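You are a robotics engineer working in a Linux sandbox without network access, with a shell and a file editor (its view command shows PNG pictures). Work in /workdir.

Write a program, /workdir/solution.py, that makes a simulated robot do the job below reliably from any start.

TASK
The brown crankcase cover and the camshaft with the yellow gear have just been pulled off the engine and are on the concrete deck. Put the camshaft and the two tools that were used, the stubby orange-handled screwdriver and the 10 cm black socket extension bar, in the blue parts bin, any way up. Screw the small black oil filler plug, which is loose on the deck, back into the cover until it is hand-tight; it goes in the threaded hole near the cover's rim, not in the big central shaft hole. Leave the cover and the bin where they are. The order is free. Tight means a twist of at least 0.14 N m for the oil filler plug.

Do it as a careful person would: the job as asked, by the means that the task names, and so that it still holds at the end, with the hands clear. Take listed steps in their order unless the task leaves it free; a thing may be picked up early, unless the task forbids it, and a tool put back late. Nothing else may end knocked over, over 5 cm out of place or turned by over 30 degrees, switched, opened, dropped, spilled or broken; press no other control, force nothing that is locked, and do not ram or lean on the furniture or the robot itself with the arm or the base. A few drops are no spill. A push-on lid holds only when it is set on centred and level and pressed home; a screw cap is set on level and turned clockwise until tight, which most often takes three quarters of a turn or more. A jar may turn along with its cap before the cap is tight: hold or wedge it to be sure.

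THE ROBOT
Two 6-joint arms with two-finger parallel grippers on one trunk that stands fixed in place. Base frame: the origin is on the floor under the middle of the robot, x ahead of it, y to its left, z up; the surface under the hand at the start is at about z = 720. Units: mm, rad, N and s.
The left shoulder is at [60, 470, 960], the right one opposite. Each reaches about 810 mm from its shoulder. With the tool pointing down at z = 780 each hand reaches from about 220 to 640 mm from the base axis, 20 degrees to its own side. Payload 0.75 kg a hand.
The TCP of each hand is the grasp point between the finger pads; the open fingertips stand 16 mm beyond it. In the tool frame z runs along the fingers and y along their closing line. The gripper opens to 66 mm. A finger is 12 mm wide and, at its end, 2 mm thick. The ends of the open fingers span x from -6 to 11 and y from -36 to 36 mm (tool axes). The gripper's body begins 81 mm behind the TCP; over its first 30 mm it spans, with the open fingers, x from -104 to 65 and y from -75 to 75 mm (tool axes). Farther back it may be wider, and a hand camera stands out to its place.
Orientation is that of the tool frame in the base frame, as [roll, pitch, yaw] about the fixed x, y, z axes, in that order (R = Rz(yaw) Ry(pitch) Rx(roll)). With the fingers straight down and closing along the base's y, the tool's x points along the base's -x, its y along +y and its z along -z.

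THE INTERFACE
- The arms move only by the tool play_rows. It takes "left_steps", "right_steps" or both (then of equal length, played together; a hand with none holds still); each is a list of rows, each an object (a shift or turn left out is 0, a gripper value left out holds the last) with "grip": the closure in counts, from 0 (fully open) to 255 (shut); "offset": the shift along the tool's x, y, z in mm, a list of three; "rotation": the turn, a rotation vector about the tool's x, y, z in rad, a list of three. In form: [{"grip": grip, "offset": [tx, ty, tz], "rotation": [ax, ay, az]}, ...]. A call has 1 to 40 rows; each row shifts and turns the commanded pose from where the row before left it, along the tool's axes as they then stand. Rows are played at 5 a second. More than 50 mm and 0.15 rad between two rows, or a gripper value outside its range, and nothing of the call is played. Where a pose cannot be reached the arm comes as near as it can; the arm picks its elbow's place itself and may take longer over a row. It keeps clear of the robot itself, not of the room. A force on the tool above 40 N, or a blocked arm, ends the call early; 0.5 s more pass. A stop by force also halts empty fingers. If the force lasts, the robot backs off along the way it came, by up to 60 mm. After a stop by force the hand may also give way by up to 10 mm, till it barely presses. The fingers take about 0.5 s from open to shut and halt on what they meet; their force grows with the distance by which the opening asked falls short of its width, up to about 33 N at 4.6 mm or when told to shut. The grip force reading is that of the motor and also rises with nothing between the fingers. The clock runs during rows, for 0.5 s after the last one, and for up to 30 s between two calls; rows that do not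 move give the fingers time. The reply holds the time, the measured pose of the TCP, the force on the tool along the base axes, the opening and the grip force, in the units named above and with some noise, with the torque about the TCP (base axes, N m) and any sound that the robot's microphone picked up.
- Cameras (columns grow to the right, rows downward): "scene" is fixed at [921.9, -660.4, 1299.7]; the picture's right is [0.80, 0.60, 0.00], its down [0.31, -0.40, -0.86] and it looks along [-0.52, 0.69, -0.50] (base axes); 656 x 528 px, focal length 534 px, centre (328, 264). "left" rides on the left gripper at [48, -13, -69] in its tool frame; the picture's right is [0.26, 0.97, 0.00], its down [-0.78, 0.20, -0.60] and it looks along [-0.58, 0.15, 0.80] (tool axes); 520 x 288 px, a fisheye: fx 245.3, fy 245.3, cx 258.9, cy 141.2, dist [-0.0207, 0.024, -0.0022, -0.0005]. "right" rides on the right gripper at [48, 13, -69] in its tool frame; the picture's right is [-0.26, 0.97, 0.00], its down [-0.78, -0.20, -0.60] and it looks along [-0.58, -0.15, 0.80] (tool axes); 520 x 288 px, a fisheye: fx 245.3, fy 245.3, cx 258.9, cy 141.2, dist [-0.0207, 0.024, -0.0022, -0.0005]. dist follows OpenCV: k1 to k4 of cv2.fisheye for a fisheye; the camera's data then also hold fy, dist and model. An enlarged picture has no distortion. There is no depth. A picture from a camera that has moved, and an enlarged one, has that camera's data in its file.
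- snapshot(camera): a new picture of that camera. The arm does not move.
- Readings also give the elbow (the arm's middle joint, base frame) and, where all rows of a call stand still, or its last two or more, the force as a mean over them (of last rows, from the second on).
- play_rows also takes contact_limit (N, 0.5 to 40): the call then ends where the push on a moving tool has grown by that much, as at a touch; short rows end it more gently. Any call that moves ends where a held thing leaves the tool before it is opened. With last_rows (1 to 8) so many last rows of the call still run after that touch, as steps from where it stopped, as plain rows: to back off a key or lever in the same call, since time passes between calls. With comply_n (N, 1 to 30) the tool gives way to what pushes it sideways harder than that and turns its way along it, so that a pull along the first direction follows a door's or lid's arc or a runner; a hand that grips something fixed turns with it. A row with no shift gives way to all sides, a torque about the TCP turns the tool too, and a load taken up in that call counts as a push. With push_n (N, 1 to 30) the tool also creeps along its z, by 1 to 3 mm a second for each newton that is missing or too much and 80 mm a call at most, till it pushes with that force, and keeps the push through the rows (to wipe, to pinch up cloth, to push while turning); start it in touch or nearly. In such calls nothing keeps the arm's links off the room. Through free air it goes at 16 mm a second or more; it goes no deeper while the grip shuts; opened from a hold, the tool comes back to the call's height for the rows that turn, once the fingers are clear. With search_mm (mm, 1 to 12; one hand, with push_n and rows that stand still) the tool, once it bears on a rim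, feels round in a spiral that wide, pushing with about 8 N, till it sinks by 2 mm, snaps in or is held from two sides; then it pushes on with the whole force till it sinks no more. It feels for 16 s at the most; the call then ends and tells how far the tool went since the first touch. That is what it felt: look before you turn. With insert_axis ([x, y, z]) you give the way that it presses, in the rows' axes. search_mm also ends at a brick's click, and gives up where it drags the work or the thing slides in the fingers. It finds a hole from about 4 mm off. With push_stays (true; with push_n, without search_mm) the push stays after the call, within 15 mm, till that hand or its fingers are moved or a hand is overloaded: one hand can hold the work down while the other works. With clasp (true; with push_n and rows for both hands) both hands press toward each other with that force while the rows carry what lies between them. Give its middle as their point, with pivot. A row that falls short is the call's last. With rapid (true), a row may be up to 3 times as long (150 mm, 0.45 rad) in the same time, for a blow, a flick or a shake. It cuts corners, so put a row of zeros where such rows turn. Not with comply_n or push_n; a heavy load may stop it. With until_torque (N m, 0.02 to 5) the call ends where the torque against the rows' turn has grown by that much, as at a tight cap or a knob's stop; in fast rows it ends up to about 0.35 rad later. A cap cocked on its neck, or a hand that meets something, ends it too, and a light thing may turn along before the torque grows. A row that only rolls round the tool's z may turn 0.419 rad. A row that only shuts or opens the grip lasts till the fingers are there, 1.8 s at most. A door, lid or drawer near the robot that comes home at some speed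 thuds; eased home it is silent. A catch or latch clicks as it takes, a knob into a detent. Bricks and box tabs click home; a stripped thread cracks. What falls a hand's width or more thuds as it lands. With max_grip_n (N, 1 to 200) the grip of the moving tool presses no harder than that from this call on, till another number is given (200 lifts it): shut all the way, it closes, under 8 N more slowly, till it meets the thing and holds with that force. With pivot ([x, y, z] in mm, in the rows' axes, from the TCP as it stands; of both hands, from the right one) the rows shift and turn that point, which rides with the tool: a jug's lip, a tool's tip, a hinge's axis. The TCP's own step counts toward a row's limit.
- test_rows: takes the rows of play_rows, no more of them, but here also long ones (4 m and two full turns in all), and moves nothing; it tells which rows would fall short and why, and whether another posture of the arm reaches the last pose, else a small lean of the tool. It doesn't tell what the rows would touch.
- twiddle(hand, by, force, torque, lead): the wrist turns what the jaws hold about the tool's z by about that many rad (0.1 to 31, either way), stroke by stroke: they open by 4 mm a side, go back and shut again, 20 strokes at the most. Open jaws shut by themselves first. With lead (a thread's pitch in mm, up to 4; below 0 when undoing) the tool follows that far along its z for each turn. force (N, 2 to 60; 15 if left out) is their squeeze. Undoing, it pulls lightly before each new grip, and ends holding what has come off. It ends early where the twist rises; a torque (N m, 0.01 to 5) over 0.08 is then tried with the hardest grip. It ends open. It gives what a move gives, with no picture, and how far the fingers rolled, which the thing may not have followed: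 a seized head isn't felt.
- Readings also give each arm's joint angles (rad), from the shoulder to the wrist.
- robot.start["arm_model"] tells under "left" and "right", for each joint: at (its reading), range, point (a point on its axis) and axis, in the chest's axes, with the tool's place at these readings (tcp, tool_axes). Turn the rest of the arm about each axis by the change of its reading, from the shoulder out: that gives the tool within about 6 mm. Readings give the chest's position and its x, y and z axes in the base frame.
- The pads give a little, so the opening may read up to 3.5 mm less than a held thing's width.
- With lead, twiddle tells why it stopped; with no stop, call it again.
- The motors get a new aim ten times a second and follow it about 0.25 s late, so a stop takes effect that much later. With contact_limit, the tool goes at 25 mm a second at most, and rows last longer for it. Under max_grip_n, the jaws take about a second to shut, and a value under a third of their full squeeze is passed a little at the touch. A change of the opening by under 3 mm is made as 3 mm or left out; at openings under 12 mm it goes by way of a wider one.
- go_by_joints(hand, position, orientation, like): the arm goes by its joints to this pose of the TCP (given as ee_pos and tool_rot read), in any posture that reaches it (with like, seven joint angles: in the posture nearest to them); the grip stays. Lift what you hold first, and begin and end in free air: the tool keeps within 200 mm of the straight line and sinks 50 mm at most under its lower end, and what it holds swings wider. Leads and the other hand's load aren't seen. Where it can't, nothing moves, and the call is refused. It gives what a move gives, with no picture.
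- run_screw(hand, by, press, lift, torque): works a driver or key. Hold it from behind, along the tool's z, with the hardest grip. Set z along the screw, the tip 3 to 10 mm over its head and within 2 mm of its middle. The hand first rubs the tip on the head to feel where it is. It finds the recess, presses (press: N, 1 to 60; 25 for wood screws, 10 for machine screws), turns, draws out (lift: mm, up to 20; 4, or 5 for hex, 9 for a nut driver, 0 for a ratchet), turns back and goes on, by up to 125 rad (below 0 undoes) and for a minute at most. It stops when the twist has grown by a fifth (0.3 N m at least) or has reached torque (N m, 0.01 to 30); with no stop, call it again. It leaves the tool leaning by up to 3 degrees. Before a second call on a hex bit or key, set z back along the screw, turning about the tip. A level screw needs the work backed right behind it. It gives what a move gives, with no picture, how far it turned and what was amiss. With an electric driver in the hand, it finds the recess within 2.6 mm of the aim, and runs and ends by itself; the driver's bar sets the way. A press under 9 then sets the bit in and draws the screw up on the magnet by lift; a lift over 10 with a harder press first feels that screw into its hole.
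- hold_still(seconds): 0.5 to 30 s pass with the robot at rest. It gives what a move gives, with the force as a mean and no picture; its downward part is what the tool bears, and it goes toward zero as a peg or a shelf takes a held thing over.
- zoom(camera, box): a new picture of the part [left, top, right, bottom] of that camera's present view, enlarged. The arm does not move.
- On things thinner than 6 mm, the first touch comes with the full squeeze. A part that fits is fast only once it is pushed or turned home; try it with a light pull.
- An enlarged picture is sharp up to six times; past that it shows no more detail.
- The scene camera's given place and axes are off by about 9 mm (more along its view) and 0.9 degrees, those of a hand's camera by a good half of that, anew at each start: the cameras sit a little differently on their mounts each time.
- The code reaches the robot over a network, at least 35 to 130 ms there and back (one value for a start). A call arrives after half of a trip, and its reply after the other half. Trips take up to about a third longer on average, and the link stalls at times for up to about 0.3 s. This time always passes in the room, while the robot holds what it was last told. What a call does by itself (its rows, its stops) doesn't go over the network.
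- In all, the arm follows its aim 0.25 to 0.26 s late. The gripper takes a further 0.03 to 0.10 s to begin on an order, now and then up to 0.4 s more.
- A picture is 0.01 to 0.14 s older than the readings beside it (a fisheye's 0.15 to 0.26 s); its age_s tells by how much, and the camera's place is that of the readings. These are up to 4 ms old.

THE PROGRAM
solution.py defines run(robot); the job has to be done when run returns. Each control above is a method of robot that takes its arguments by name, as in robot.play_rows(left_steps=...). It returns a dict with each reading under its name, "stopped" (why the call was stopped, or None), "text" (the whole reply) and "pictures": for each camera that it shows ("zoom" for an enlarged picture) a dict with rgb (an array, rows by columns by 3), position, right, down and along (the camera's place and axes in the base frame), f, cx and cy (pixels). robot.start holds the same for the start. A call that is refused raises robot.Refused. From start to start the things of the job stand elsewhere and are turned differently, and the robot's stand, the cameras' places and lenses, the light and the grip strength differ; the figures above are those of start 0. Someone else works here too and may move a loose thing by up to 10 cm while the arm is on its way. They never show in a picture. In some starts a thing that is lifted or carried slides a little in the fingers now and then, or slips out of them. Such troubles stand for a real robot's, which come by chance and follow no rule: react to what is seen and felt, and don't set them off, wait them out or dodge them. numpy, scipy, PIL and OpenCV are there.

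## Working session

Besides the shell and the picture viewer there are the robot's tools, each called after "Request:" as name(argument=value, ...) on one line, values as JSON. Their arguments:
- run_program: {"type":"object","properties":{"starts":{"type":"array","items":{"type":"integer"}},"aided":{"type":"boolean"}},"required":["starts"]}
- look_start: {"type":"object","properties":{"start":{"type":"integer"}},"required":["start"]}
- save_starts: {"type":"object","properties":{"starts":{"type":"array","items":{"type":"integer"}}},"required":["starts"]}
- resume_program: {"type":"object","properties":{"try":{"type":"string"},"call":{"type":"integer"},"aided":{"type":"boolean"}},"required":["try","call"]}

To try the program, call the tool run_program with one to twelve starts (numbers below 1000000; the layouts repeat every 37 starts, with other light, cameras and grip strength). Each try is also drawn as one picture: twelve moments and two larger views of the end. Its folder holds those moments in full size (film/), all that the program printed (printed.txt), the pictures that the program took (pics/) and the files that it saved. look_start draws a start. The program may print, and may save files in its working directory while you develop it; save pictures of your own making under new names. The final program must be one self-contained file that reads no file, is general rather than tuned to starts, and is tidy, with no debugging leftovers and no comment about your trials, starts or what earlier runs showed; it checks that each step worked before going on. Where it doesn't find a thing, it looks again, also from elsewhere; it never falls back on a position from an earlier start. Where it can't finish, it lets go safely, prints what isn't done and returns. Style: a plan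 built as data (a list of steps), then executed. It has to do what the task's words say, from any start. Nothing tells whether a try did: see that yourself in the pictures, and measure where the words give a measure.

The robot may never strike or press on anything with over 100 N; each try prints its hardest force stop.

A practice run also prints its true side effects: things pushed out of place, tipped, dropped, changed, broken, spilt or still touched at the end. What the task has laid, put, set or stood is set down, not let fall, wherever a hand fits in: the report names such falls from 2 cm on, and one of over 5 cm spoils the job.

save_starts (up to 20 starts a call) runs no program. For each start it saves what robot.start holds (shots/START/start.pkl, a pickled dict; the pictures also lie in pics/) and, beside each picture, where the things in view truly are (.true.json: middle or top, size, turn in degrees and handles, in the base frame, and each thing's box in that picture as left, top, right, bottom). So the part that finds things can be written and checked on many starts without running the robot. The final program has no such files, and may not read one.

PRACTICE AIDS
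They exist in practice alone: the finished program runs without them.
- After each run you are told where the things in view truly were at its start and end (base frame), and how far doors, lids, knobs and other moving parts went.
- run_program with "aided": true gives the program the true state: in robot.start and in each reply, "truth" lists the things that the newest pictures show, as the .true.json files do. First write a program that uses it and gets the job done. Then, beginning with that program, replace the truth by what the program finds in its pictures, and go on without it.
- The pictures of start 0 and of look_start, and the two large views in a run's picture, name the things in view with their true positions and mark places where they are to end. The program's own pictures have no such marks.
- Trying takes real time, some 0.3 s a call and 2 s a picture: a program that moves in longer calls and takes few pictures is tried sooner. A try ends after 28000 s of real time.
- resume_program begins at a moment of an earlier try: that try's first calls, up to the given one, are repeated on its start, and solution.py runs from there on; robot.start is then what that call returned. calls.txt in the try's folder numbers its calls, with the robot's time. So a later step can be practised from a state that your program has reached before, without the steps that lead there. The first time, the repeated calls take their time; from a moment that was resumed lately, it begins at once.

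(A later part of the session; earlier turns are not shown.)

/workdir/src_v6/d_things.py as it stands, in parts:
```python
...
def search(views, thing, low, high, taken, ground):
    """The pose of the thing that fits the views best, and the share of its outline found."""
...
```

```bash
cd /workdir && cat src/f_cell.py; cat src/x_dbg.py; cat rep.sh sp.sh t49.py t50.py
```

```text
# ---------------------------------------------------------------- the work cell

# Left-hand poses (the right hand mirrors them): x, y, z, yaw, lean, way of the lean.
SURVEY = [(330, 260, 1030, 0, 10, 180), (300, 420, 1000, 80, 8, 0), (430, 400, 970, 35, 14, 90),
          (540, 300, 1000, -10, 18, 0), (500, 190, 990, -60, 12, -90), (400, 190, 960, -110, 12, 120),
          (420, 200, 1010, -20, 15, 150), (320, 220, 980, -150, 10, -30), (350, 380, 1040, -70, 10, -150)]
FURTHER_SURVEY = [(x + 60, y + 30, z - 20, yaw + 25, 22, 20) for x, y, z, yaw, *_ in SURVEY[:5]]
PARKED = (300, 430, 1010, 0, 0, 0)
REGION = np.array([(120, -620), (900, 680)])
FOR_BIN = ("bar", "screwdriver", "camshaft")
IN_HAND = [0.8, 0.6, 4, 0.015, 0.05, 0.02]


def mirrored(arm, x, y, z, yaw, lean, lean_to):
    return pointing_down([x, arm.side * y, z], *np.radians([arm.side * yaw, lean, arm.side * lean_to]))


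class Cell:
    """Both arms and what is known of the things."""

    def __init__(self, robot):
        self.robot, self.state = robot, robot.start
        self.arms = [Arm(self, hand) for hand in HANDS]
        self.things = make_things()
        self.deck = None

    def call(self, name, **arguments):
        self.state = getattr(self.robot, name)(**arguments)
        return self.state["stopped"]

    def rest(self):
        self.call("hold_still", seconds=0.5)

    def bodies(self, *left_out):
        left_out += tuple(arm.load for arm in self.arms)
        return [PLATE] + [thing.pose(part) for thing in self.things.values()
                          if thing.pose and thing not in left_out for part in thing.body]

    def room(self, arm, tools):
        """The narrowest gap round the hand and its load in each of the poses."""
        space = Space(self.bodies())
        load = arm.held(skin(arm.load.body)) if arm.load else NOTHING
        return np.array([space.hand_gaps(tool, arm.opening, load, 0.0).min() for tool in tools])

    def travel(self, arm, goal):
        """Move to the goal, as high over the things as is needed."""
        if arm.adrift:
            arm.jump(arm.q)
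        ways, routes = [arm.ways_up(q) for q in (arm.q, arm.reach(goal))], []
        for out, back in sorted(itertools.product(*ways), key=lambda pair: len(pair[0]) + len(pair[1])):
            path = [*out, *joint_line(out[-1], back[-1]), *back[-2::-1]]
            tools = [arm.tool_at(q) for q in path]
            gaps = self.room(arm, tools)
            wanted = [gaps[end] - 0.5 + 0.08 * np.array([tool.gap(tools[end])[0] for tool in tools]) for end in (0, -1)]
            routes.append((np.min(gaps - np.minimum(np.minimum(*wanted), 16)), path))
            if routes[-1][0] >= 0:
                break
        arm.lead(max(routes, key=lambda route: route[0])[1][1:])

    def park(self, arm):
        goal = mirrored(arm, *PARKED)
        if arm.pose.gap(goal)[0] > 30:
            self.travel(arm, goal)

    def make_way(self, arm):
        for other in self.arms:
            if other is not arm:
                self.park(other)

    def sweep(self, poses):
        """Wide views of the deck from the empty hands."""
        views, arms = [], [arm for arm in self.arms if not arm.load]
        for pose in poses:
            for arm in arms:
                if arm.pose.p[2] > DECK + 220:
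                    arm.jump(arm.reach(mirrored(arm, *pose)))
                else:
                    self.travel(arm, mirrored(arm, *pose))
            self.rest()
            views += [arm.look() for arm in arms]
        return views

    def viewpoints(self, arm, point, radius, distance, count, slant):
        """Poses that show what lies round the point from above and from different sides."""
        spots = np.array([(48 - ahead * (depth + 69), aside * (depth + 69), depth)
                          for depth in distance + np.arange(0, 81, 40)
                          for ahead in (0.15, 0.3, 0.5) for aside in (-0.7, -0.35, 0, 0.35, 0.7)])
        ring = np.vstack([disc(share * min(radius, 110), 0) for share in (0.4, 0.8)])
        worth = 45 * arm.visible(spots[:, None] + ring) - 0.06 * (np.linalg.norm(spots, axis=1) - distance)
        out, eye, options = arm.bearing(point), arm.camera_at(Pose([0, 0, 0])).p, []
        for yaw, lean in itertools.product(np.radians(range(-150, 151, 30)), np.radians(range(0, 60, 8))):
            axes = pointing_down(point, out + yaw, lean, out).R
            for spot, gain in zip(spots, worth):
                tool, ray = Pose(point - axes @ spot, axes), unit(axes @ (eye - spot))
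                cost = strain(arm, tool) + 40 * abs(np.cos(slant) - ray[2]) + 0.5 * abs(yaw) - gain
                options.append((cost, ray, tool))
        options = sorted(options, key=lambda option: option[0])[:500]
        costs, rays = (np.array([option[k] for option in options]) for k in (0, 1))
        chosen = []
        while len(chosen) < count and costs.min() < 100:
            best = np.argmin(costs)
            costs[best], (_, ray, tool) = np.inf, options[best]
            if arm.joints_for(tool, extra=0.22) is not None and self.room(arm, [tool])[0] > 15:
                chosen.append(tool)
                costs += 12 * np.exp(-np.sum((rays - ray) ** 2, 1) / 0.12)
        return sorted(chosen, key=lambda tool: np.abs(arm.joints_for(tool) - arm.q).max())

    def views_of(self, arm, point, radius, distance, count, slant=0.0):
        self.make_way(arm)
        views = []
        for tool in self.viewpoints(arm, point, radius, distance, count, slant):
            self.travel(arm, tool)
            self.rest()
            views.append(arm.look(point, radius + 15))
        return views

    def nearest_arm(self, point):
        """The arm that is best placed for a point; one that is at work there is preferred."""
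        return min(self.arms, key=lambda arm: np.linalg.norm(arm.shoulder - point) + np.linalg.norm(arm.pose.p - point))

    def recognise(self, thing, views, region=REGION, ground=0.0):
        """Search the views for the thing and keep its pose if it is there; a doubtful find gets a closer look."""
        larger = [other for other in self.things.values()
                  if other is not thing and other.radius > min(thing.radius, 100)]
        taken = [other.pose(other.corners) for other in larger if not other.lost and not ground]
        pose, share = search(views, thing, *region, taken, ground)
        trace("recognise", thing.name, round(share, 2), pose and pose(thing.middle), "ground", ground)
        trust = thing.trust * (0.75 if ground else 1.0)
        if 0.6 * trust < share < trust and not ground:
            centre = pose(thing.middle)
            views = self.views_of(self.nearest_arm(centre), centre, thing.radius + 20, 150, 3, slant=0.45)
            pose, share = search(views, thing, centre[:2] - 40, centre[:2] + 40, taken, ground)
            trace("closer", thing.name, round(share, 2), pose and pose(thing.middle))
        if share >= trust:
            thing.pose, thing.lost = pose, False
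        return share >= trust

    def confirm(self, thing, views, layers=None):
        """Refine the thing's pose in the views; tells whether it is still where it was."""
        layers = layers or thing.layers
        shows_turn = sum(len(parts) for _, parts in layers) > 1   # one round hole does not
        pose, share = fit_outline(views, layers, thing.pose, np.multiply(ON_DECK, [1, 1, 1, 1, 1, shows_turn]), 5)
        shift = np.linalg.norm(pose(thing.middle) - thing.centre)
        trace("confirm", thing.name, round(share, 2), pose(thing.middle) - thing.centre)
        thing.lost = share < min(0.8 * thing.trust, 0.52) or shift > 8
        if not thing.lost:
            thing.pose = pose
        return not thing.lost

    def in_bin(self, thing):
        place = self.things["bin"].pose.inverse()(thing.centre)
        return (np.abs(place[:2]) < BIN_INSIDE).all() and place[2] < BIN_RIM

    def look_in_bin(self, thing):
        tub = self.things["bin"]
        views = self.views_of(self.nearest_arm(tub.centre), tub.pose(BIN_FLOOR * UP), 110, 170, 2)
        for view in views:
            view.clear &= draw_parts(view, [tub.pose(BIN_MOUTH)])
        return self.recognise(thing, views, [tub.pose.p[:2] - 115, tub.pose.p[:2] + 115], BIN_FLOOR)

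    def find(self, thing):
        """Look for a thing that is not where it was: nearby at first, then everywhere."""
        thing.lost, views = True, []
        if thing.pose:
            spot = np.r_[thing.centre[:2], DECK]
            views = self.views_of(self.nearest_arm(spot), spot, 100 + thing.radius, 190, 3, slant=0.45)
            if self.recognise(thing, views, [spot[:2] - 170, spot[:2] + 170]):
                return
        if thing.name in FOR_BIN and not self.things["bin"].lost and self.look_in_bin(thing):
            return
        for poses in (SURVEY, FURTHER_SURVEY):
            views += self.sweep(poses)
            if self.recognise(thing, views):
                return
        raise Trouble(f"the {thing.name} was not found")

    def feel_load(self, arm):
        """Tell whether the hand still holds its load; if not, that is lost somewhere below it."""
        self.rest()
        if arm.load and arm.opening < 2.5:
            thing, arm.load = arm.load, None
            thing.pose, thing.lost = thing.set_down(thing.rests[-1].R, np.r_[arm.pose.p[:2], DECK]), True
        return arm.load is not None

    def check_load(self, arm):
        """Make sure of the load; of one that stands, measure how it sits and tell how far it has slid."""
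        thing = arm.load
        if not self.feel_load(arm):
            raise Trouble(f"the {thing.name} is not in the hand")
        if not thing.upright:
            return 0.0
        view = arm.look(arm.pose(arm.held(thing.middle)), thing.radius + 15, at_load=True)
        held, share = fit_held(view, thing, arm.pose, arm.held)
        slid = np.linalg.norm(held(thing.corners) - arm.held(thing.corners), axis=1).max()
        trace("held", thing.name, round(share, 2), "slid", round(slid, 1), "w", arm.opening, held.p)
        if share < 0.45:
            return 0.0
        thing.pose, arm.held = thing.pose @ arm.held.inverse() @ held, held
        return slid


def fit_held(view, thing, tool, held):
    """The pose in the tool frame of a thing that may have slid down and swung between the pads."""
    down = -(held.R @ thing.pose.R.T)[:, 2]
    pads = Pose([PAD_MIDDLE, 0, 8], turn([0, np.arctan2(down[0], down[2]), 0]))
    local = copy.copy(view)
    local.pose = (tool @ pads).inverse() @ view.pose
    layers = [(colour, [(pads.inverse() @ held)(part) for part in parts]) for colour, parts in thing.layers]
    fits = []
    for swing, slide in itertools.product((0.0, -0.25, 0.25, -0.5, 0.5), (0, 9)):
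        slip, share = fit_outline([local], layers, Pose([0, 0, slide], turn([0, swing, 0])), IN_HAND, 6)
        fits.append((share - 0.2 * abs(swing) - 0.005 * slide, pads @ slip @ pads.inverse() @ held))
        if share > 0.85:
            break
    return max(fits, key=lambda fit: fit[0])[::-1]


import pickle, time as _t, traceback
np.set_printoptions(precision=1,suppress=True,linewidth=200)
CALLS=[0]; CELL_=[None]
def trace(*a):
    with open('log.txt','a') as f: print('[%d %.0fs]'%(CALLS[0],CELL_[0].state['time_s']),*a,file=f)
_init=Cell.__init__
def _i(self,robot): _init(self,robot); CELL_[0]=self
Cell.__init__=_i
_call=Cell.call
LAST={}; KEY=dict(bar='extension bar',screwdriver='stubby screwdriver',camshaft='camshaft',plug='oil filler plug')
def where(): return '>'.join(f.name for f in traceback.extract_stack()[:-2] if f.name not in('_c','run','attempt','<module>','play','lead','_ld','_run_module_as_main','_run_code'))[-45:]
_lead=Arm.lead
def _ld(self,path,free=True):
    names=[f.name for f in traceback.extract_stack()]
    if free and 'engage' not in names and 'enter_hole' not in names:
        out=[t for t in self.cell.things.values() if t.pose and 'pick' in names and 'travel' not in names and np.linalg.norm(t.centre-self.pose.p)<130 and t.lying and t is min(self.cell.things.values(),key=lambda u:np.linalg.norm((u.centre-self.tool_at(path[-1]).p)[:2]) if u.pose and u.lying else 1e9)]
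        sp=Space(self.cell.bodies(*out)); load=self.held(skin(self.load.body)) if self.load else NOTHING
        g=[sp.hand_gaps(self.tool_at(q),self.opening,load).min() for q in path]
        if min(g)<3.5: trace('TIGHT',np.round([g[0],min(g),g[-1]],1),np.argmin(g),len(g),where())
    return _lead(self,path,free)
Arm.lead=_ld
def _c(self,name,**k):
    CALLS[0]+=1; r=_call(self,name,**k)
    if r: trace('STOPPED',r.split(';')[0].split('(the read')[0],where())
    tx=self.state['text']
    for a in self.arms:
        F=np.linalg.norm(a.reading('ft_force'))
        if F>28: trace('FORCE',a.hand,round(F),a.reading('ft_force'),'q2 %.2f'%a.q[2],where())
    held=[KEY[a.load.name] for a in self.arms if a.load]
    for t in self.state.get('truth',[]):
        if 'centre' in t and t['name'] in list(KEY.values())+['parts bin','crankcase cover']:
            n=t['name']; c=np.array(t['centre'],float)
            if n in LAST and n not in held and np.linalg.norm(c-LAST[n])>5: trace('MOVED',n,LAST[n],c,'t',t.get('tilt'),where()); LAST[n]=c
            if n not in LAST or n in held: LAST[n]=c
    for t in self.state.get('truth',[]):
        if t['name']=='crankcase cover' and 'centre' in t:
            c=np.array(t['centre'][:2],float)+yaw_turn(np.radians(t['yaw']))[:2,:2]@(-75.5,-38.4)
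            if 'hole' in LAST and np.linalg.norm(c-LAST['hole'])>0.5: trace('CREEP',*(c-LAST['hole']).round(1),where()[-34:])
            LAST['hole']=c
    for l in tx.split('\n'):
        if 'sound' in l.lower() or 'heard' in l.lower() or 'short' in l.lower(): trace('TEXT',l[:200])
    return r
Cell.call=_c
_look=Arm.look
VIEWS=[]
def _l(self,*a,**k):
    CALLS[0]+=1; v=_look(self,*a,**k); VIEWS.append((CALLS[0],v)); return v
Arm.look=_l
def plain(v): return dict(clear=v.clear,rgb=v.rgb,hand=v.hand,q=v.q,p=v.pose.p,R=v.pose.R,f=v.f,centre=v.centre,rp=v.read_pose.p,rR=v.read_pose.R)
def checkpoint(cell,tag):
    P=lambda p:p and (p.p,p.R)
    d=dict(start={k:v for k,v in cell.first.items()} if hasattr(cell,'first') else cell.robot.start,calls=CALLS[0],deck=cell.deck,
      arms=[dict(errors=a.errors,drift=a.drift,stickiness=a.stickiness,aim=a.aim,load=a.load and a.load.name,held=P(a.held)) for a in cell.arms],
      things={n:(P(t.pose),t.lost) for n,t in cell.things.items()})
    pickle.dump(d,open(f'cp_{tag}.pkl','wb'))
def restore(robot,path,tag_lost=False):
    d=pickle.load(open(path,'rb')); now=robot.start
    class Rb: start=d['start']
    cell=Cell(Rb); cell.robot=robot; cell.state=now; cell.first=d['start']; cell.deck=d['deck']; CALLS[0]=d['calls']
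    P=lambda p:p and Pose(*p)
    for n,(p,b) in d['things'].items(): cell.things[n].pose=P(p); cell.things[n].lost=b and tag_lost
    for a,x in zip(cell.arms,d['arms']):
        a.robot=robot; a.adrift=False; a.errors,a.drift,a.stickiness,a.aim=x['errors'],x['drift'],x['stickiness'],x['aim']; a.load=x['load'] and cell.things[x['load']]; a.held=P(x['held'])
    return cell
def dump_views(): pickle.dump({'views':[dict(plain(v),n=n) for n,v in VIEWS]},open('data.pkl','wb'))
def tr(cell,*names):
    for t in cell.state.get('truth',[]):
        if t['name'] in names: print('    TRUE',{k:v for k,v in t.items() if k not in('size','box')})
def truth(cell):
    o=''
    for t in cell.state.get('truth',[]):
        if t['name'] in('oil filler plug','crankcase cover'): o+='| %s %d,%d,%d y%d t%d '%(t['name'][:3],*t['centre'],t['yaw'],t['tilt'])
    return o

_attempt=attempt
def attempt(cell,action,*a):
    r=_attempt(cell,action,*a)
    if r: trace('TROUBLE',str(r)[:70])
    return r
_run=run
def run(robot):
    try: _run(robot)
    except Exception: traceback.print_exc(file=__import__('sys').stdout)
    dump_views()
#!/bin/bash
# notable log lines of all starts of a run
for d in runs/$1_start*; do echo "== $d"; grep -E "TROUBLE|STOPPED|TIGHT|cover turned|closer|TEXT|askew" $d/log.txt | cut -c1-${2:-150} | head -${3:-8}; grep -c " entry " $d/log.txt | awk '$1>1{print "entries",$1}'; done
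#!/bin/bash
# condensed screwing log
sed -n '/engaged/,$p' runs/$1/log.txt | grep -v FORCE | awk '/  spin/{n++; tw=tw" "$6"/"$8; a=$0;next}{if(a){print "   tw/w:" tw; print a;a="";tw=""};print}' | cut -c1-${2:-200} | head -${3:-50}
import glob,sys,collections,numpy as np
tot=collections.defaultdict(list)
for d in sorted(glob.glob(f'runs/{sys.argv[1]}_start*')):
    L=open(d+'/log.txt').read().split('\n'); s=int(d.split('start')[1])%37
    out=np.array([.8,-.6]) if s==29 else np.array([.8,.6]); S=collections.defaultdict(lambda:np.zeros(2))
    for l in L:
        if 'CREEP' in l:
            w=l.split(); v=np.array([float(w[3]),float(w[4])]); k='>'.join(w[5].split('>')[-2:]) if len(w)>5 else ''
            if 'engage' in k and 'dis' not in k: k=('spin:' if 'spin' in w[5] or 'in_plug' in w[5] else 'firm:')+k
            S[k]+=[v@out,v[1]*out[0]-v[0]*out[1]]
    print(d[5:],' '.join('%s %.0f,%.0f;'%(k,*v) for k,v in S.items() if np.abs(v).max()>1.5))
import glob,sys,re,numpy as np
for r in sys.argv[1:]:
    L=open(f'runs/{r}/log.txt').read().split('\n'); s=int(r.split('start')[1])%37
    out=np.array([.8,-.6]) if s==29 else np.array([.8,.6]); o=''; cr=0; k=0; print(r)
    f=lambda v:'%.0f,%.0f'%(v[:2]@out,v[2])
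    for l in L:
        if 'engaged' in l:
            e=np.array(re.search(r'engaged \[(.*?)\]',l)[1].split(),float); o='l%s e%s:'%(l.split('lean ')[1].split('.')[0],f(e)); cr=0; k=0
        elif 'CREEP' in l and o: cr+=np.array(l.split()[3:5],float)@out
        elif '  spin' in l:
            d=np.array(re.findall(r'\[(.*?)\]',l)[1].split(),float); k+=1
            if k%2: o+=' %s(c%.0f w%.0f)'%(f(d),cr,float(l.split(' w ')[1].split()[0]))
        elif '] plug' in l and o:
            if k: print('  ',o)
            o=''
```

```bash
cd /workdir && export OMP_NUM_THREADS=1 OPENBLAS_NUM_THREADS=1; python3 t49.py 047; ls runs | grep 047; python3 t50.py 047_start1176 047_start1161 | cut -c1-260; cat t45.py
```

```text
047_start1161 enter_hole>follow -1,-4; spin:engage>grip 2,6; screw_plug>spin_plug 18,5; firm:engage>follow 4,-1; firm:engage>settle 4,-2;
047_start1167 spin:engage>grip 1,-2; screw_plug>spin_plug 20,8; firm_stroke>follow -0,-2;
047_start1176 screw_plug>spin_plug 13,2;
047_start1178 enter_hole>follow -4,4; back_off>follow -2,-1; screw_plug>spin_plug 14,2;
047_start1198 enter_hole>follow -3,-2; screw_plug>spin_plug 7,1; spin:engage>grip 1,3; firm:engage>grip -0,3; firm_stroke>follow -1,-4;
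047_start1213 enter_hole>follow -3,0; spin:engage>grip 4,-0; firm:engage>grip 5,4; firm_stroke>follow 1,2; screw_plug>spin_plug 18,1; disengage>grip -2,1; disengage>follow -22,6; back_off>follow -8,0; views_of>travel -19,-1;
047_start1161
047_start1167
047_start1176
047_start1178
047_start1198
047_start1213
047_start1176
   l46 e1,0: 0,0(c0 w-2) 1,1(c0 w-3) 1,1(c1 w-4) 1,2(c3 w-5) 1,2(c3 w-3) 1,3(c4 w-2) 1,2(c4 w0) 1,2(c4 w-1)
   l48 e-0,-2: 0,0(c0 w-2) 0,1(c0 w-2) 1,2(c1 w-2) 1,2(c2 w-2) 1,4(c2 w-1) 1,4(c2 w1) 1,3(c2 w-0) 1,3(c2 w-1)
   l48 e0,-1: 0,0(c0 w-2) 1,1(c1 w-3) 0,2(c1 w-4) 1,2(c2 w-4) 1,2(c3 w-2) 1,2(c4 w0) 1,2(c4 w-0) 1,2(c4 w-1)
   l48 e0,-0: 0,1(c0 w-2) 1,1(c0 w-3) 1,2(c1 w-4) 1,2(c2 w-4) 1,3(c3 w-2) 1,3(c3 w0) 1,2(c3 w2) 1,2(c3 w2)
   l52 e-0,-1: -0,-0(c0 w-1) -0,-0(c0 w-0)
047_start1161
   l48 e-0,-1: 0,0(c1 w-2) 0,0(c1 w-2) 0,1(c1 w-3) 0,2(c3 w-4) 1,2(c4 w-3) 1,3(c4 w-0) 1,2(c5 w0) 1,2(c5 w-1)
   l48 e1,-1: 0,0(c0 w-2) 1,1(c0 w-3) 1,2(c1 w-4) 1,3(c3 w-6)
   l48 e-0,1: -0,0(c1 w-4) 0,-0(c2 w-4) 0,2(c4 w-2) -0,2(c4 w0) -0,1(c4 w-0) -0,1(c4 w-1)
   l50 e-0,-2: 0,0(c0 w-2) 0,2(c0 w-2) 1,2(c1 w-3) 1,4(c3 w-4) 2,4(c3 w-2) 1,4(c4 w0) 1,3(c4 w-0) 1,3(c4 w-1)
   l52 e1,-0: 0,0(c0 w-2) 1,2(c1 w-3) 1,3(c2 w-4) 2,5(c3 w-10)
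   l52 e0,0: -0,1(c1 w-2) 1,2(c2 w-3) 1,5(c2 w-2) 2,6(c2 w-0) 2,7(c2 w4)
exec(open('t19.py').read().split("def one(arg)")[0])
L=lambda P:round(np.degrees(np.arccos(min(1,-P.R[2,2]))))
def one(s):
    c=cell_of(s); p=c.things['plug']; cv=c.things['cover']; c0=cv.pose; 
    for k in('bar','screwdriver','camshaft'): c.things[k].pose=None
    O=[]
    for out in OUT:
        o=f'{s} +{out}'; t0=time.time(); cv.pose=c0; p.pose=Pose(c0(THREAD_END*UP),yaw_turn(0.5)); a=best_roll(c,c.arms)[0]; b=a.bearing(c0.p); o+=a.hand[0]
        for ph in range(0,180,15):
            cv.pose=c0.shifted(out*level(b)); p.pose=Pose(cv.pose((THREAD_END-1.5)*UP),yaw_turn(b+np.radians(ph))); o+=' |'
            cw=-a.side*ROLL_JOINT
            try: r=best_roll(c,[a])[1]; o+=f'{L(a.tool_at(r[0]))}'
            except Trouble: o+=' NOSPIN'
            try: g=firm_grip(c,a); o+=f' f{L(g)}s{10*abs(g.R[2,1]):.0f}'
            except Trouble: o+=' NOFIRM'
        O.append(o+' %.0fs'%(time.time()-t0))
    return '\n'.join(O)
OUT=(0,15)
from multiprocessing import Pool
for o in Pool().imap(one,[int(a) for a in sys.argv[1:]]): print(o,flush=True)
```

```bash
cd /workdir && cat src/d_things.py | head -130; cat src/e_space.py
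```

```text
# ---------------------------------------------------------------- things

BIN_FLOOR, BIN_RIM = 4.0, 125.0
BIN_MOUTH = np.vstack([block((-70, 70), (-80, 112), (BIN_RIM,)), block((-70, 70), (-112,), (70,))])
BOSS_TOP = 56.0
THREAD_START, THREAD_END = BOSS_TOP - 8.3, BOSS_TOP - 11.8
FLANGE_TOP, TAB_THICKNESS = 16.7, 5.8

# Where a thing is taken: the stretch of its axis, its width there, how far the closing line
# may be turned about the axis, the height over the ground that the fingertips keep, and the
# greatest lean that is welcome (below 0 the camera is on the low side and sees the thing's foot).
Hold = namedtuple("Hold", "stretch width spin tips lean", defaults=(1.0,))


class Thing:
    """A thing's looks (layers of coloured convex parts), its body and the ways it rests and is held.

    It counts as found when the share trust of the outline of its proof (by default, all layers) is seen.
    """

    def __init__(self, name, layers, body, trust, proof=None, rests=((0, 0),), turns=24, standing=None, lying=None):
        self.name, self.layers, self.body, self.turns = name, layers, body, turns
        self.trust, self.proof = trust, proof or layers
        self.standing, self.lying = standing, lying
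        self.corners = np.vstack(body)
        self.middle = (self.corners.min(0) + self.corners.max(0)) / 2
        self.radius = np.linalg.norm(self.corners - self.middle, axis=1).max()
        self.rests = [self.set_down(turn([0.0, tilt, 0.0]) @ yaw_turn(roll), np.zeros(3))
                      for tilt, roll in np.radians(rests)]
        self.pose, self.lost = None, True

    def set_down(self, axes, spot):
        """The pose with these axes that has the middle over the spot and touches its height."""
        return Pose(spot - np.r_[axes[:2] @ self.middle, (self.corners @ axes[2]).min()], axes)

    @property
    def centre(self):
        return self.pose(self.middle)

    @property
    def upright(self):
        return self.pose.R[2, 2] > 0.8

    @property
    def hold(self):
        return self.standing if self.upright else self.lying


def bin_wall(xs, ys, top):
    flare = 1 + 0.04 * top / BIN_RIM
    return np.vstack([block(xs, ys, (0,)), block(xs, ys, (top,)) * (flare, flare, 1)])


def make_things():
    plug = [rod(9, 0, 11.8), rod(14.35, 11.8, FLANGE_TOP), block((-12.7, 12.7), (-2.7, 2.7), (FLANGE_TOP, 36.4))]
    bar = [rod(4.8, -32.4, 23.5), rod(4.8, 23.5, 37.8, 8.2), rod(8.2, 37.8, 50)]
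    handle, cap = rod(13.7, -25, 25), rod(13.7, -47, -25)
    gear, shaft = rod(43, 103.5, 112.5), rod(9.7, 21, 103.5)
    tub = [bin_wall((-71, 71), (108, 112), BIN_RIM), bin_wall((-71, 71), (-112, 112), 70)]
    tub += [bin_wall(xs, (-112, 112), BIN_RIM) for xs in ((-71, -66), (66, 71))]
    walls = [block((-78, 78), (-122, -109), (0, 71)), block((-78, 78), (98, 122), (0, BIN_RIM))]
    walls += [block((side * x, side * 80), ys, (0, BIN_RIM))
              for side in (1, -1) for x, ys in ((68, (-122, 122)), (56, (-122, -108)))]
    bolts = ("bore", [disc(4.3, 30.6, x, y, 12)
                      for x, y in ((-43.5, -34.3), (90.5, -118), (198, -41.5), (55, 124), (-6.8, 56))])
    rim = np.array([(-54, -40), (90, -130), (158, -101), (210, -44), (178, 58), (53, 136), (-17, 62)])
    shell = np.vstack([np.c_[rim, np.full(len(rim), z)] for z in (0, 45)])
    things = [
        Thing("cover", [("bore", [disc(9, 53.4)]), ("dark", [disc(20, 51, 75)]), bolts],
              [shell, rod(14.5, 0, BOSS_TOP), rod(36, 0, 53) + (75, 0, 0)], trust=0.65, proof=[bolts], turns=120),
        Thing("bin", [("blue", tub)], walls, trust=0.65, turns=48),
        Thing("camshaft", [("yellow", [gear, shaft])], [gear, shaft, rod(7, 0, 147)], trust=0.5,
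              rests=[(0, 0), (71, 0)], standing=Hold((133, 136), 14, 1.6, 122), lying=Hold((55, 75), 19.4, 0.3, 16)),
        Thing("screwdriver", [("orange", [handle]), ("gloss", [cap])], [handle, cap, rod(3, 25, 60)], trust=0.6,
              rests=[(90, 0)], lying=Hold((-37, 15), 27.4, 0.6, 2.5)),
        Thing("bar", [("gloss", bar)], bar + [rod(4, -48, -32.4)], trust=0.8,
              rests=[(87.5, 0)], turns=48, lying=Hold((-24, 14), 9.6, 0.25, 1.0)),
        Thing("plug", [("dark", plug)], plug, trust=0.75,
              rests=[(0, 0), (0, 45), (0, 90), (0, 135), (66, 0), (66, 90), (96, 0), (118, 90)],
              standing=Hold((28, 29), TAB_THICKNESS, 0.0, FLANGE_TOP + 3, -0.4), lying=Hold((14, 15), 28.7, 0.36, 1.5))]
    return {thing.name: thing for thing in things}


# ---------------------------------------------------------------- finding things

CELL = 2.0
SHOULDER, WORK_RADIUS = (60.0, 470.0), 710.0
CONTRAST = {"blue": 0.6, "yellow": 0.6, "orange": 0.6, "dark": 0.8, "gloss": 0.8, "bore": 0.5}
ON_DECK = [30, 30, 0.7, 0.005, 0.005, 0.4]


def evidence(views, colour, grid):
    """The colour of each point of the grid: its median over the views, or for the tall bin its least."""
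    stack = np.empty((len(views), *grid.shape[:2]), np.float32)
    for layer, view in zip(stack, views):
        steep = unit(view.pose.p - grid)[..., 2] > 0.5
        seen = steep & (view.sample(view.clear, grid, cv2.INTER_NEAREST) > 0)
        layer[:] = np.where(seen, view.sample(tint(view, colour), grid), np.inf)
    stack.sort(0)
    count = np.isfinite(stack).sum(0, keepdims=True)
    ranks = (0 * count,) * 2 if colour == "blue" else (np.maximum(count - 1, 0) // 2, count // 2)
    middle = sum(np.take_along_axis(stack, rank, 0)[0] for rank in ranks)
    image = np.where(count[0] > 0, middle / 2, 0).astype(np.float32)
    patch = cv2.getStructuringElement(cv2.MORPH_ELLIPSE, (25, 25))
    if colour in ("dark", "gloss", "bore"):
        return cv2.morphologyEx(image, cv2.MORPH_TOPHAT, patch)
    return cv2.morphologyEx(image, cv2.MORPH_CLOSE, patch) if colour == "blue" else image


def contrast_kernel(parts, pose):
    """Weights that take the mean over the parts' footprint less the mean round it."""
    half = int(max(np.abs(pose(part)[:, :2]).max() for part in parts) / CELL) + 8
    inside = np.zeros((2 * half + 1,) * 2, np.uint8)
    for part in parts:
        corners = cv2.convexHull((16 * (pose(part)[:, :2] / CELL + half)).round().astype(np.int32))
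        cv2.fillConvexPoly(inside, corners, 1, shift=4)
    away = cv2.distanceTransform(1 - inside, cv2.DIST_L2, 3)
    around = (away > 1) & (away < 5)
    return (inside / inside.sum() - around / around.sum()).astype(np.float32)


def from_shoulder(points):
    return np.hypot(points[..., 0] - SHOULDER[0], np.abs(points[..., 1]) - SHOULDER[1])


def candidates(views, thing, rest, low, high, taken, farthest):
    """Likely poses of the thing in this rest within the region, away from the taken bodies."""
    border = int(thing.radius / CELL) + 6


# ---------------------------------------------------------------- room to move

FINGER_END = 16.0
PAD_MIDDLE = 2.5
WRIST_BEHIND, FOREARM, LOWEST_ELBOW, STRAIGHT_ELBOW = 200.0, 300.0, (300.0, 60.0), 0.2
LEAST_ROOM, GOOD_ROOM, AMPLE_ROOM = 4.5, 8.0, 20.0
LONGEST_FALL = 43.0
HALF_RIGHTED = np.radians(66)
NOTHING = np.zeros((0, 3))
CHANCE = np.random.default_rng(0)
BIN_AREA, BIN_INSIDE = (45.0, 90.0), (68.0, 110.0)
PLATE = block((-200, PLATE_FRONT), (-600, 600), PLATE_HEIGHTS)
HAND_BODY = [block((-21, 21), (-76, 76), (-72, -101)), block((20, 65), (-26, 26), (-70, -96)),
             np.array([(x, y, z) for x, z in ((-104, -95), (-113, -118), (-76, -138), (-68, -112)) for y in (-26, 26)]),
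             block((-72, 20), (-24, 24), (-120, -136)), block((-36, 22), (-24, 24), (-100, -135)),
             rod(38, -130, -235)]

# Where a thing is to be set down: the spot, the half sizes of the area round it (in the spot's
# axes), the best place in it, whether it must stand, and the thing that takes it or else the
# outline on the deck that it must stay within.
Site = namedtuple("Site", "spot half best upright holder outline", defaults=(False, None, None))
Move = namedtuple("Move", "cost arm grasp place")


def skin(parts, step=10.0):
    """Points spread over the surfaces of convex parts."""
    points = []
    for part in parts:
        for corners in part[ConvexHull(part).simplices]:
            n = int(np.linalg.norm(corners - np.roll(corners, 1, 0), axis=1).max() / step) + 1
            points.append(np.array([(i, j, n - i - j) for i in range(n + 1) for j in range(n + 1 - i)]) @ corners / n)
    points = np.vstack([part for part in parts if len(part) < 20] + points)
    return points[np.unique((points / step).round(), axis=0, return_index=True)[1]]


@functools.cache
def hand_skin(opening):
    return np.vstack([skin(fingers(opening), 8.0), skin(HAND_BODY)])


class Space:
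    """The deck and the bodies on it, each taken as a column that reaches down to the deck."""

    def __init__(self, parts):
        self.columns = [(np.unique(ConvexHull(part[:, :2]).equations.round(3), axis=0), part.min(0), part.max(0))
                        for part in parts]

    def margins(self, points, limit):
        """For each column near the points, how far they are beside it and above it."""
        low, high = points.min(0) - limit, points.max(0) + limit
        for sides, first, last in self.columns:
            if (first[:2] < high[:2]).all() and (last > low).all():
                yield (sides[:, :2] @ points[:, :2].T + sides[:, 2:]).max(0), points[:, 2] - last[2]

    def gaps(self, points, limit=AMPLE_ROOM):
        gaps = np.full(len(points), limit)
        for beside, above in self.margins(points, limit):
            gaps = np.minimum(gaps, np.maximum(beside, above))
        return gaps

    def hand_gaps(self, tool, opening, load=NOTHING, landing=AMPLE_ROOM):
        """Gaps round the hand and its load (points in the tool frame).

        The fingertips and the load have landing added to their height over the deck.
        """
        own = hand_skin(round(opening))
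        points = tool(np.vstack([own, load]))
        height = points[:, 2] - DECK + landing
        height[:len(own)] -= landing * (own[:, 2] < -15)
        return np.minimum(self.gaps(points), height)

    def lift_needed(self, points):
        """How far the points have to be raised to be well clear of every column."""
        return max([0.0] + [np.max(GOOD_ROOM - above - 9 * np.maximum(beside - GOOD_ROOM, 0))
                            for beside, above in self.margins(points, AMPLE_ROOM)])


def crowding(gaps):
    """A smooth cost of narrow gaps."""
    return (5 * np.log1p(np.sum(np.exp((5 - gaps) / 2) - np.exp((5 - AMPLE_ROOM) / 2)))
            + 0.5 * np.maximum(6 - gaps, 0).sum())


def strain(arm, tool, rise=0.0):
    """Cost of a pose and the way up from it: it grows steeply near the ends of the arm's reach."""
    wrist = tool.p - WRIST_BEHIND * tool.R[:, 2] - arm.shoulder
    reach = max(np.linalg.norm(wrist), np.linalg.norm(wrist + rise * UP))
    from_elbow = np.hypot(max(np.hypot(*wrist[:2]) - LOWEST_ELBOW[0], 0), min(wrist[2] - LOWEST_ELBOW[1], 0))
    beyond = max(reach - 2 * FOREARM * np.cos((arm.least_bend - STRAIGHT_ELBOW) / 2), from_elbow - FOREARM + 3) + 2
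    roll = abs(wrap(heading(tool.R[:, 1]) - np.pi / 2 - heading(wrist)))
    return (0.002 * max(reach - 550, 0) ** 2 + 0.6 * max(beyond, 0) ** 1.5 + 0.1 * max(230 - reach, 0)
            + 12 * (1 + tool.R[2, 2]) + 100 * max(roll - 2.7, 0) ** 2)


def optimise(cost, ranges, rounds):
    """Good points within the ranges, the cheapest first, by evolving a crowd of them."""
    low, high = np.transpose(ranges)
    crowd = sorted(((cost(x), tuple(x)) for x in CHANCE.uniform(low, high, (20 * rounds, len(low)))))
    for size, spread in ((24, 0.15), (10, 0.06), (4, 0.03)):
        for k, (value, x) in enumerate(crowd[:size]):
            step, stride = spread, np.zeros(len(low))
            for _ in range(24 * rounds // size):
                change = step * (high - low) * CHANCE.normal(size=len(low)) * (CHANCE.random(len(low)) < 0.5)
                ahead = np.clip(x + change + stride * CHANCE.normal(1, 1), low, high)
                trial = cost(ahead)
                if trial < value:
                    value, x, stride, step = trial, tuple(ahead), 0.5 * (stride + ahead - x), step * 1.3
                else:
                    stride, step = 0.8 * stride, step * 0.95
            crowd[k] = value, x
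        crowd.sort()
    return [np.array(x) for _, x in crowd[:24]]


def grasp_pose(thing, station, spin, lean, flip):
    """Tool pose that closes across the thing's axis at a station, leaning about the closing line."""
    axis = thing.pose.R[:, 2]
    across = unit(thing.pose.R[:, 1] * (1, 1, 0) if thing.upright else cross(UP, axis))
    y = np.sign(flip) * turn(spin * axis) @ across
    z = turn(lean * y) @ unit(y[2] * y - UP)
    axes = np.c_[cross(y, z), y, z]
    point, ground = thing.pose([0, 0, station]), thing.pose(thing.corners)[:, 2].min()
    slant = 5.5 * abs(axes[2, 0]) + (thing.hold.width / 2 + 5) * abs(y[2])
    beyond = min((point[2] - ground - thing.hold.tips - slant) / -z[2], FINGER_END)
    return Pose(point - axes @ (PAD_MIDDLE, 0, FINGER_END - beyond), axes), beyond


def landing_pose(thing, held, site, x, y, yaw, lean, lean_to):
    """Pose of the held thing as it touches the site; one that lies too flat is righted only in part."""
    if site.upright or thing.upright:
        axes = thing.pose.R
        sideways = cross(axes[:, 2], UP)
        tilt = np.arctan2(np.linalg.norm(sideways), axes[2, 2])
        tilt -= HALF_RIGHTED if tilt > HALF_RIGHTED + 0.2 else 0.0
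        axes = yaw_turn(yaw) @ turn(tilt * unit(sideways + 1e-12)) @ axes
    else:
        axes = pointing_down(site.spot.p, yaw, lean, lean_to).R @ held.R
    return thing.set_down(axes, site.spot([x, y, 0]))


def clearing_height(site):
    return BIN_RIM + 15 if site.half == BIN_AREA else 30.0


def plan_move(arm, thing, site, others):
    """The best way for the arm to take the thing (unless it holds it) to the site, or None."""
    space = Space(others)
    at_grasp = Space(others + [thing.pose(part) for part in thing.body if np.ptp(part[:, 0]) > FULL_OPENING])
    hold, surface = thing.hold, skin(thing.body) if any(site.half) else NOTHING
    rise, width = clearing_height(site), arm.opening if arm.load else hold.width
    stands = site.upright or thing.upright

    def move(values):
        grasp, beyond = (thing.pose @ arm.held.inverse(), 9.0) if arm.load else grasp_pose(thing, *values[5:])
        held = grasp.inverse() @ thing.pose
        landing = landing_pose(thing, held, site, *values[:5])
        place, drop, sink = landing @ held.inverse(), 0.0, 0.0
        if stands:
            gaps = space.hand_gaps(place, width + 12, held(surface))
        else:
            drop = space.lift_needed(np.vstack([place(hand_skin(round(width + 12))), landing(surface)]))
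            sink = drop + max(landing(thing.middle)[2] - site.spot.p[2] - thing.rests[-1](thing.middle)[2], 0)
            place, gaps = place.shifted(drop * UP), np.array([AMPLE_ROOM])
        cost = strain(arm, place, rise) + 0.0003 * np.sum((values[:2] - site.best) ** 2)
        cost += 0.1 * (sink + drop) + 0.3 * max(sink - 15, 0) + 0.6 * max(drop - 10, 0)
        if site.outline is not None:
            cost += sink
            cost += max(0, (site.outline @ [*landing(thing.middle)[:2], 1]).max())
            cost -= 0.15 * space.gaps(landing(surface), 80.0).min()
        if not arm.load:
            gaps = np.r_[gaps, at_grasp.hand_gaps(grasp, width + 18)]
            cost += strain(arm, grasp, 30.0) + 12 * grasp.R[2, 1] ** 2 + 2 * max(4 - beyond, 0)
            cost += 0.002 * (values[5] - np.mean(hold.stretch)) ** 2 + 25 * np.clip(values[7] - hold.lean, 0, 0.4)
        return Move(cost + crowding(gaps), arm, grasp, place), gaps.min() >= LEAST_ROOM and sink < LONGEST_FALL

    out = arm.bearing(site.spot.p)
    ranges = [(-site.half[0], site.half[0]), (-site.half[1], site.half[1]),
              (out - 3.3, out + 3.3), (-0.2, 0.9), (out - 1, out + 1)]
    if not arm.load:
        ranges += [hold.stretch, (-hold.spin, hold.spin), (-0.9, 0.9), (-1, 1)]
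    for values in optimise(lambda values: move(values)[0].cost, ranges, 30 if stands else 8 * len(ranges)):
        found, sound = move(values)
        poses = [found.place, found.place.shifted(rise * UP)]
        poses += [] if arm.load else [found.grasp, found.grasp.shifted(30 * UP)]
        if sound and all(arm.joints_for(pose) is not None for pose in poses):
            return found
    return None
```

```bash
cd /workdir && cat t46.py; ./sp.sh 047_start1161 170 60 | grep -v -E "CREEP|recognise" | head -60
```

```text
import glob,re,sys
R=[]
for d in sorted(glob.glob('runs/03[3-9]_start*')+glob.glob('runs/0[4-9]*_start*')):
    try: L=open(d+'/log.txt').read().split('\n'); P=open(d+'/printed.txt').read()
    except: continue
    if 'Done: screw' not in P: continue
    i=[k for k,l in enumerate(L) if 'STEP set the filler' in l][0]
    g=lambda l:re.search(r'cra \S+ y(-?\d+) t\d+ \| oil (\S+) y(-?\d+) t(\d+)',l)
    rel=lambda m:(int(m[3])-int(m[1]))
    a=[g(l) for l in L[:i] if g(l)]; b=[g(l) for l in L[i:] if g(l)]
    if not a or not b: continue
    T=[l for l in L if 'tighten' in l and g(l) and ' T ' in l]
    w=lambda x:(x+180)%360-180
    st=[g(l) for l in L[:L.index(T[0])] if g(l)][-1] if T else b[-1]
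    tw=re.findall(r'against (\S+)',P)
    R.append((w(rel(a[-1])-rel(b[-1])),w(rel(a[-1])-rel(st)),d[5:].replace('_start',':'),b[-1][2].split(',')[2],tw[-1] if tw else 'cover',len(T)))
for r in sorted(R): print('%d(%d) %s z%s %s n%d'%r,end=' | ')
[175 304s] engaged [ 0.1 -0.4 -0.6] lean 48.0 skew -0.1
   tw/w: 0.41/-2.0 0.15/-1.7 0.28/-2.2 0.1/-2.4 0.04/-2.8 0.03/-2.9
[183 316s]   spin -1.7 tw 0.03 w -2.9 [ 1.8 -2.4  1.1] | cra 568,-50,748 y160 t0 | oil 656,-37,786 y-35 t0 
   tw/w: 0.04/-3.5 0.02/-3.1
[185 318s]   spin -1.3 tw 0.02 w -3.1 [ 2.2 -2.2  1.8] | cra 569,-49,748 y161 t0 | oil 656,-36,785 y-61 t0 
   tw/w: 0.07/-2.6 0.13/-1.4 0.18/-0.4
[188 322s]   spin -0.7 tw 0.18 w -0.4 [ 2.1 -1.9  2.6] | cra 570,-49,748 y161 t0 | oil 657,-35,785 y-88 t0 
   tw/w: 0.1/0.3
[189 324s]   spin -0.4 tw 0.1 w 0.3 [ 1.6 -1.7  2.3] | cra 570,-48,748 y161 t0 | oil 657,-35,785 y-101 t0 
   tw/w: 0.08/0.4 0.05/-0.5 0.11/-0.8 0.26/-1.2
[193 329s]   spin 0.4 tw 0.26 w -1.2 [0.1 1.1 2. ] | cra 571,-48,748 y161 t0 | oil 657,-35,785 y-154 t0 
[204 348s] plug 0.99 yaw 26.0 [2.8 3.4 1.5] | cra 571,-48,748 y161 t0 | oil 657,-35,785 y-154 t0 
[209 355s] engaged [ 0.2  0.7 -0.8] lean 48.0 skew -0.19
[212 360s] MOVED oil filler plug [655. -38. 786.] [658. -34. 785.] t 0 screw_plug>spin_plug
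   tw/w: 0.05/-2.2 0.25/-2.6 0.24/-3.1 0.13/-3.3
[215 364s]   spin -2.0 tw 0.13 w -3.3 [ 2.5 -2.3  1.1] | cra 571,-48,748 y161 t0 | oil 658,-34,785 y166 t0 
[216 365s] MOVED crankcase cover [567. -49. 748.] [572. -47. 748.] t 0 screw_plug>spin_plug
   tw/w: 0.23/-3.8
[216 365s]   spin -1.8 tw 0.23 w -3.8 [ 3.2 -2.6  1.6] | cra 572,-47,748 y161 t0 | oil 659,-33,785 y159 t0 
   tw/w: 0.14/-5.3 0.08/-5.5 0.08/-10.5
[219 370s]   spin -1.1 tw 0.08 w -10.5 [ 8.  -7.8  4.2] | cra 572,-46,748 y162 t0 | oil 659,-32,785 y161 t0 
[230 389s] plug 1.0 yaw -19.0 [1.6 3.1 1.2] | cra 572,-46,748 y162 t0 | oil 659,-32,785 y161 t0 
[234 401s] engaged [-0.4  0.2  0.7] lean 48.0 skew -0.67
   tw/w: 0.17/-3.8
[237 405s]   spin -1.8 tw 0.17 w -3.8 [ 0.2 -0.4  0. ] | cra 573,-45,748 y162 t0 | oil 660,-30,785 y149 t0 
[238 406s] MOVED oil filler plug [658. -34. 785.] [660. -29. 784.] t 0 screw_plug>spin_plug
   tw/w: 0.09/-4.1 0.05/-3.7
[239 408s]   spin -1.3 tw 0.05 w -3.7 [ 0.8 -0.9 -0.2] | cra 574,-45,748 y162 t0 | oil 660,-29,784 y121 t0 
   tw/w: 0.19/-2.9 0.21/-2.1 0.0/-0.8 -0.01/0.2 -0.01/0.0 0.06/-0.3 0.21/-0.9 0.24/-1.4
[247 420s]   spin 0.4 tw 0.24 w -1.4 [-1.4  1.3  1.1] | cra 574,-44,748 y163 t0 | oil 661,-28,784 y26 t0 
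[258 438s] plug 0.98 yaw 26.0 [1.4 3.1 0.6] | cra 574,-44,748 y163 t0 | oil 661,-28,784 y26 t0 
[263 446s] engaged [-0.1  0.  -1.8] lean 50.0 skew -0.21
   tw/w: 0.21/-1.6 0.1/-2.0 0.14/-2.3
[268 453s]   spin -2.2 tw 0.14 w -2.3 [ 1.  -0.5  1.6] | cra 574,-44,748 y163 t0 | oil 661,-28,784 y-2 t0 
   tw/w: 0.16/-2.8
[269 455s]   spin -2.0 tw 0.16 w -2.8 [ 1.4 -1.1  2.1] | cra 574,-43,748 y163 t0 | oil 661,-27,784 y-15 t0 
   tw/w: 0.24/-3.3 0.21/-4.0
[271 458s]   spin -1.6 tw 0.21 w -4.0 [ 2.4 -1.6  3.1] | cra 575,-43,748 y163 t0 | oil 662,-26,783 y-45 t0 
[272 459s] MOVED crankcase cover [572. -47. 748.] [576. -42. 748.] t 0 screw_plug>spin_plug
   tw/w: 0.14/-3.9
[272 459s]   spin -1.3 tw 0.14 w -3.9 [ 2.7 -1.3  3.6] | cra 576,-42,748 y163 t0 | oil 662,-25,783 y-57 t0 
[273 460s] MOVED oil filler plug [660. -29. 784.] [663. -25. 783.] t 0 screw_plug>spin_plug
   tw/w: 0.02/-3.0 0.09/-1.8
[274 461s]   spin -0.9 tw 0.09 w -1.8 [ 3.1 -0.5  3.9] | cra 576,-42,748 y163 t0 | oil 663,-25,783 y-76 t0 
```

```bash
cd /workdir && cat > t51.py <<'E'
import glob,re,sys
w=lambda x:(x+180)%360-180
g=lambda l:re.search(r'cra \S+ y(-?\d+) t\d+ \| oil (\S+) y(-?\d+) t(\d+)',l)
rel=lambda m:(int(m[3])-int(m[1]))
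for d in sorted(sum([glob.glob(f'runs/{a}_start*') for a in sys.argv[1:]],[])):
    try: L=open(d+'/log.txt').read().split('\n')
    except: continue
    i=[k for k,l in enumerate(L) if 'STEP set the filler' in l]
    if not i: continue
    i=i[0]; a=[g(l) for l in L[:i] if g(l)]
    if not a: continue
    last=rel(a[-1]); tot=0; o=''; cur=None; out=[]
    for l in L[i:]:
        m=g(l)
        if m: tot-=w(rel(m)-last); last=rel(m)
        if 'engaged' in l: cur=[l.split('lean ')[1].split('.')[0],float(l.split('skew ')[1]),None,'']; out.append(cur)
        elif '  spin' in l: cur[2]=tot; cur[3]='S' ; cur.append(l.split(' w ')[1].split()[0]+'/'+l.split(' tw ')[1].split()[0])
        elif '  tighten' in l: cur[2]=tot; cur[3]='F'; cur.append(l.split(' T ')[1].split()[0]+'/'+re.search(r'M \[(.*?)\]',l)[1].split()[2])
    sp=[c for c in out if c[3]=='S']
    print(d[5:].replace('_start',':'),'l'+(sp[0][0] if sp else ''),' '.join((f'S{c[2]}' + (f'({c[-1]})' if k+1<len(out) and out[k+1][3]=='F' else '')) if c[3]=='S' else f'F{c[2]}[l{c[0]} s{abs(c[1]):.1f} {c[-1]}]' if c[3]=='F' else 'X' for k,c in enumerate(out)))
E
python3 t51.py 037 040 041 044 045 047 | cut -c1-250
```

```text
037:100 l0 S100 S280 S460 S639 S715(3.6/0.31) F717[l6 s0.0 0.4/0.45]
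037:101 l0 S103 S284 S463 S641 S773(4.2/0.23) F773[l6 s0.0 0.38/0.41]
037:104 l0 S109 S288 S468 S649 S818 S818(4.0/0.16) F818[l6 s0.0 0.35/0.36]
037:106 l0 S51 S231 S410 S592 S716(3.7/0.29) F717[l6 s0.0 0.36/0.4]
037:85 l30 S202 S381 S563 S709(3.0/0.32) F716[l33 s0.0 0.15/0.2] F721[l33 s0.0 0.38/0.48]
037:89 l12 S156 S335 S514 S691 S720(-1.1/0.42) F720[l27 s0.0 0.47/0.58]
037:93 l14 S157 S336 S517 S696 S721(3.8/0.18) F721[l21 s0.0 0.32/0.44]
037:96 l36 S201 S382 S561 S707(3.1/0.29) F717[l39 s0.0 0.18/0.26] F721[l39 s0.0 0.43/0.59]
040:107 l12 S155 S336 S516 S695 S719(3.3/0.2) F719[l24 s0.0 0.34/0.51]
040:108 l0 S50 S230 S410 S590 S720(5.1/0.25) F720[l6 s0.0 0.32/0.34]
040:109 l0 S88 S268 S448 S629 S720 S720 S720
040:110 l4 S136 S316 S496 S676 S720(-1.3/0.41) F719[l15 s0.0 0.5/0.59]
040:77 l10 S160 S340 S520 S699 S721(4.2/0.26) F721[l21 s0.0 0.36/0.4]
040:79 l14 S170 S351 S530 S702 S719(-1.3/0.6) F719[l21 s0.0 0.38/0.51]
040:81 l6 S142 S321 S502 S679 S720(5.7/0.35) F721[l18 s0.0 0.41/0.51]
040:86 l0 S80 S259 S440 S620 S719(3.4/0.25) F719[l6 s0.0 0.38/0.43]
041:113 l2 S128 S309 S490 S670 S721(3.4/0.22) F721[l12 s0.0 0.47/0.54]
041:114 l12 S157 S337 S517 S697 S720(4.4/0.3) F720[l21 s0.0 0.34/0.51]
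041:116 l14 S169 S350 S529 S704 S719(-0.8/0.59) F720[l18 s0.0 0.35/0.41]
041:120 l0 S119 S299 S476 S656 S719(4.5/0.25) F719[l0 s0.0 0.37/0.37]
041:125 l46 S192 S371 S553 S702(3.1/0.32) F710[l51 s0.2 -0.31/0.18] F720[l54 s0.0 0.3/0.25] F721[l54 s0.0 0.54/0.33]
041:128 l12 S130 S312 S492 S672 S720(5.3/0.38) F721[l33 s0.0 0.56/0.68]
041:140 l46 S192 S281 S371 S550 S700(3.1/0.28) F713[l57 s0.0 -0.21/0.26] F720[l54 s0.0 0.52/0.77]
041:146 l0 S89 S269 S449 S629 S719(5.8/0.31) F719[l6 s0.0 0.4/0.44]
044:1118 l0 S65 S245 S426 S606 S716(4.5/0.21) F720[l6 s0.0 0.45/0.49]
044:1122 l0 S84 S264 S443 S622 S723(6.3/0.33) F722[l6 s0.0 0.33/0.35]
044:1124 l46 S192 S373 S554 S704(3.6/0.1) F714[l54 s0.0 0.08/0.36] F721[l54 s0.0 0.44/0.5]
045:1126 l30 S200 S379 S560 S714(3.2/0.25) F721[l33 s0.0 0.48/0.44]
045:1128 l22 S110 S289 S471 S649 S707(3.4/0.12) F719[l18 s0.3 0.36/0.38] X S719(5.9/0.35) F720[l18 s0.3 0.5/0.58]
045:1129 l14 S160 S339 S519 S698 S721(4.3/0.37) F720[l21 s0.0 0.41/0.56]
045:1130 l44 S192 S373 S552 S689(2.8/-0.06) F699[l51 s0.2 -0.73/0.15] F709[l54 s0.0 -0.04/0.27] F717[l54 s0.0 0.03/0.3] S720(-0.5/0.15) F720[l54 s0.0 0.35/0.56]
045:1131 l6 S138 S319 S499 S680 S720(-1.1/0.47) F720[l21 s0.0 0.55/0.69]
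045:1132 l34 S198 S381 S558 S703(3.2/0.12) F713[l42 s0.0 0.18/0.33] F720[l39 s0.0 0.36/0.54]
045:1133 l38 S199 S378 S558 S706(3.1/0.1) F716[l42 s0.0 0.15/0.21] F720[l39 s0.0 0.44/0.48]
045:1134 l26 S196 S376 S558 S706(2.8/0.14) F715[l30 s0.0 0.2/0.28] F721[l30 s0.0 0.35/0.37]
047:1161 l48 S191 S237 S373 S553 S597 S695 X
047:1167 l44 S193 S368 S549 S579 S706 S717 S720(-16.1/-0.06) F719[l54 s0.0 0.44/0.66]
047:1176 l46 S192 S370 S549 S706 S717(-0.4/0.49) F720[l54 s0.0 0.34/0.57]
047:1178 l40 S192 S371 S546 S706 S714(-1.0/0.38) F719[l48 s0.0 0.48/0.65]
047:1198 l46 S191 S372 S553 S702(3.3/0.13) F712[l57 s0.0 0.01/0.5] F719[l54 s0.0 0.28/0.55] F719[l51 s0.0 0.36/0.49]
047:1213 l46 S24(-3.8/0.33) F33[l54 s0.2 0.86/-0.1] F43[l51 s0.4 0.89/0.42] F53[l51 s0.5 0.77/0.38] S191 S363 S427 S416(-15.5/-0.05) F427[l54 s0.8 0.09/0.28] S558 S700(2.9/0.06) F710[l51 s0.0 0.31/0.51]
```

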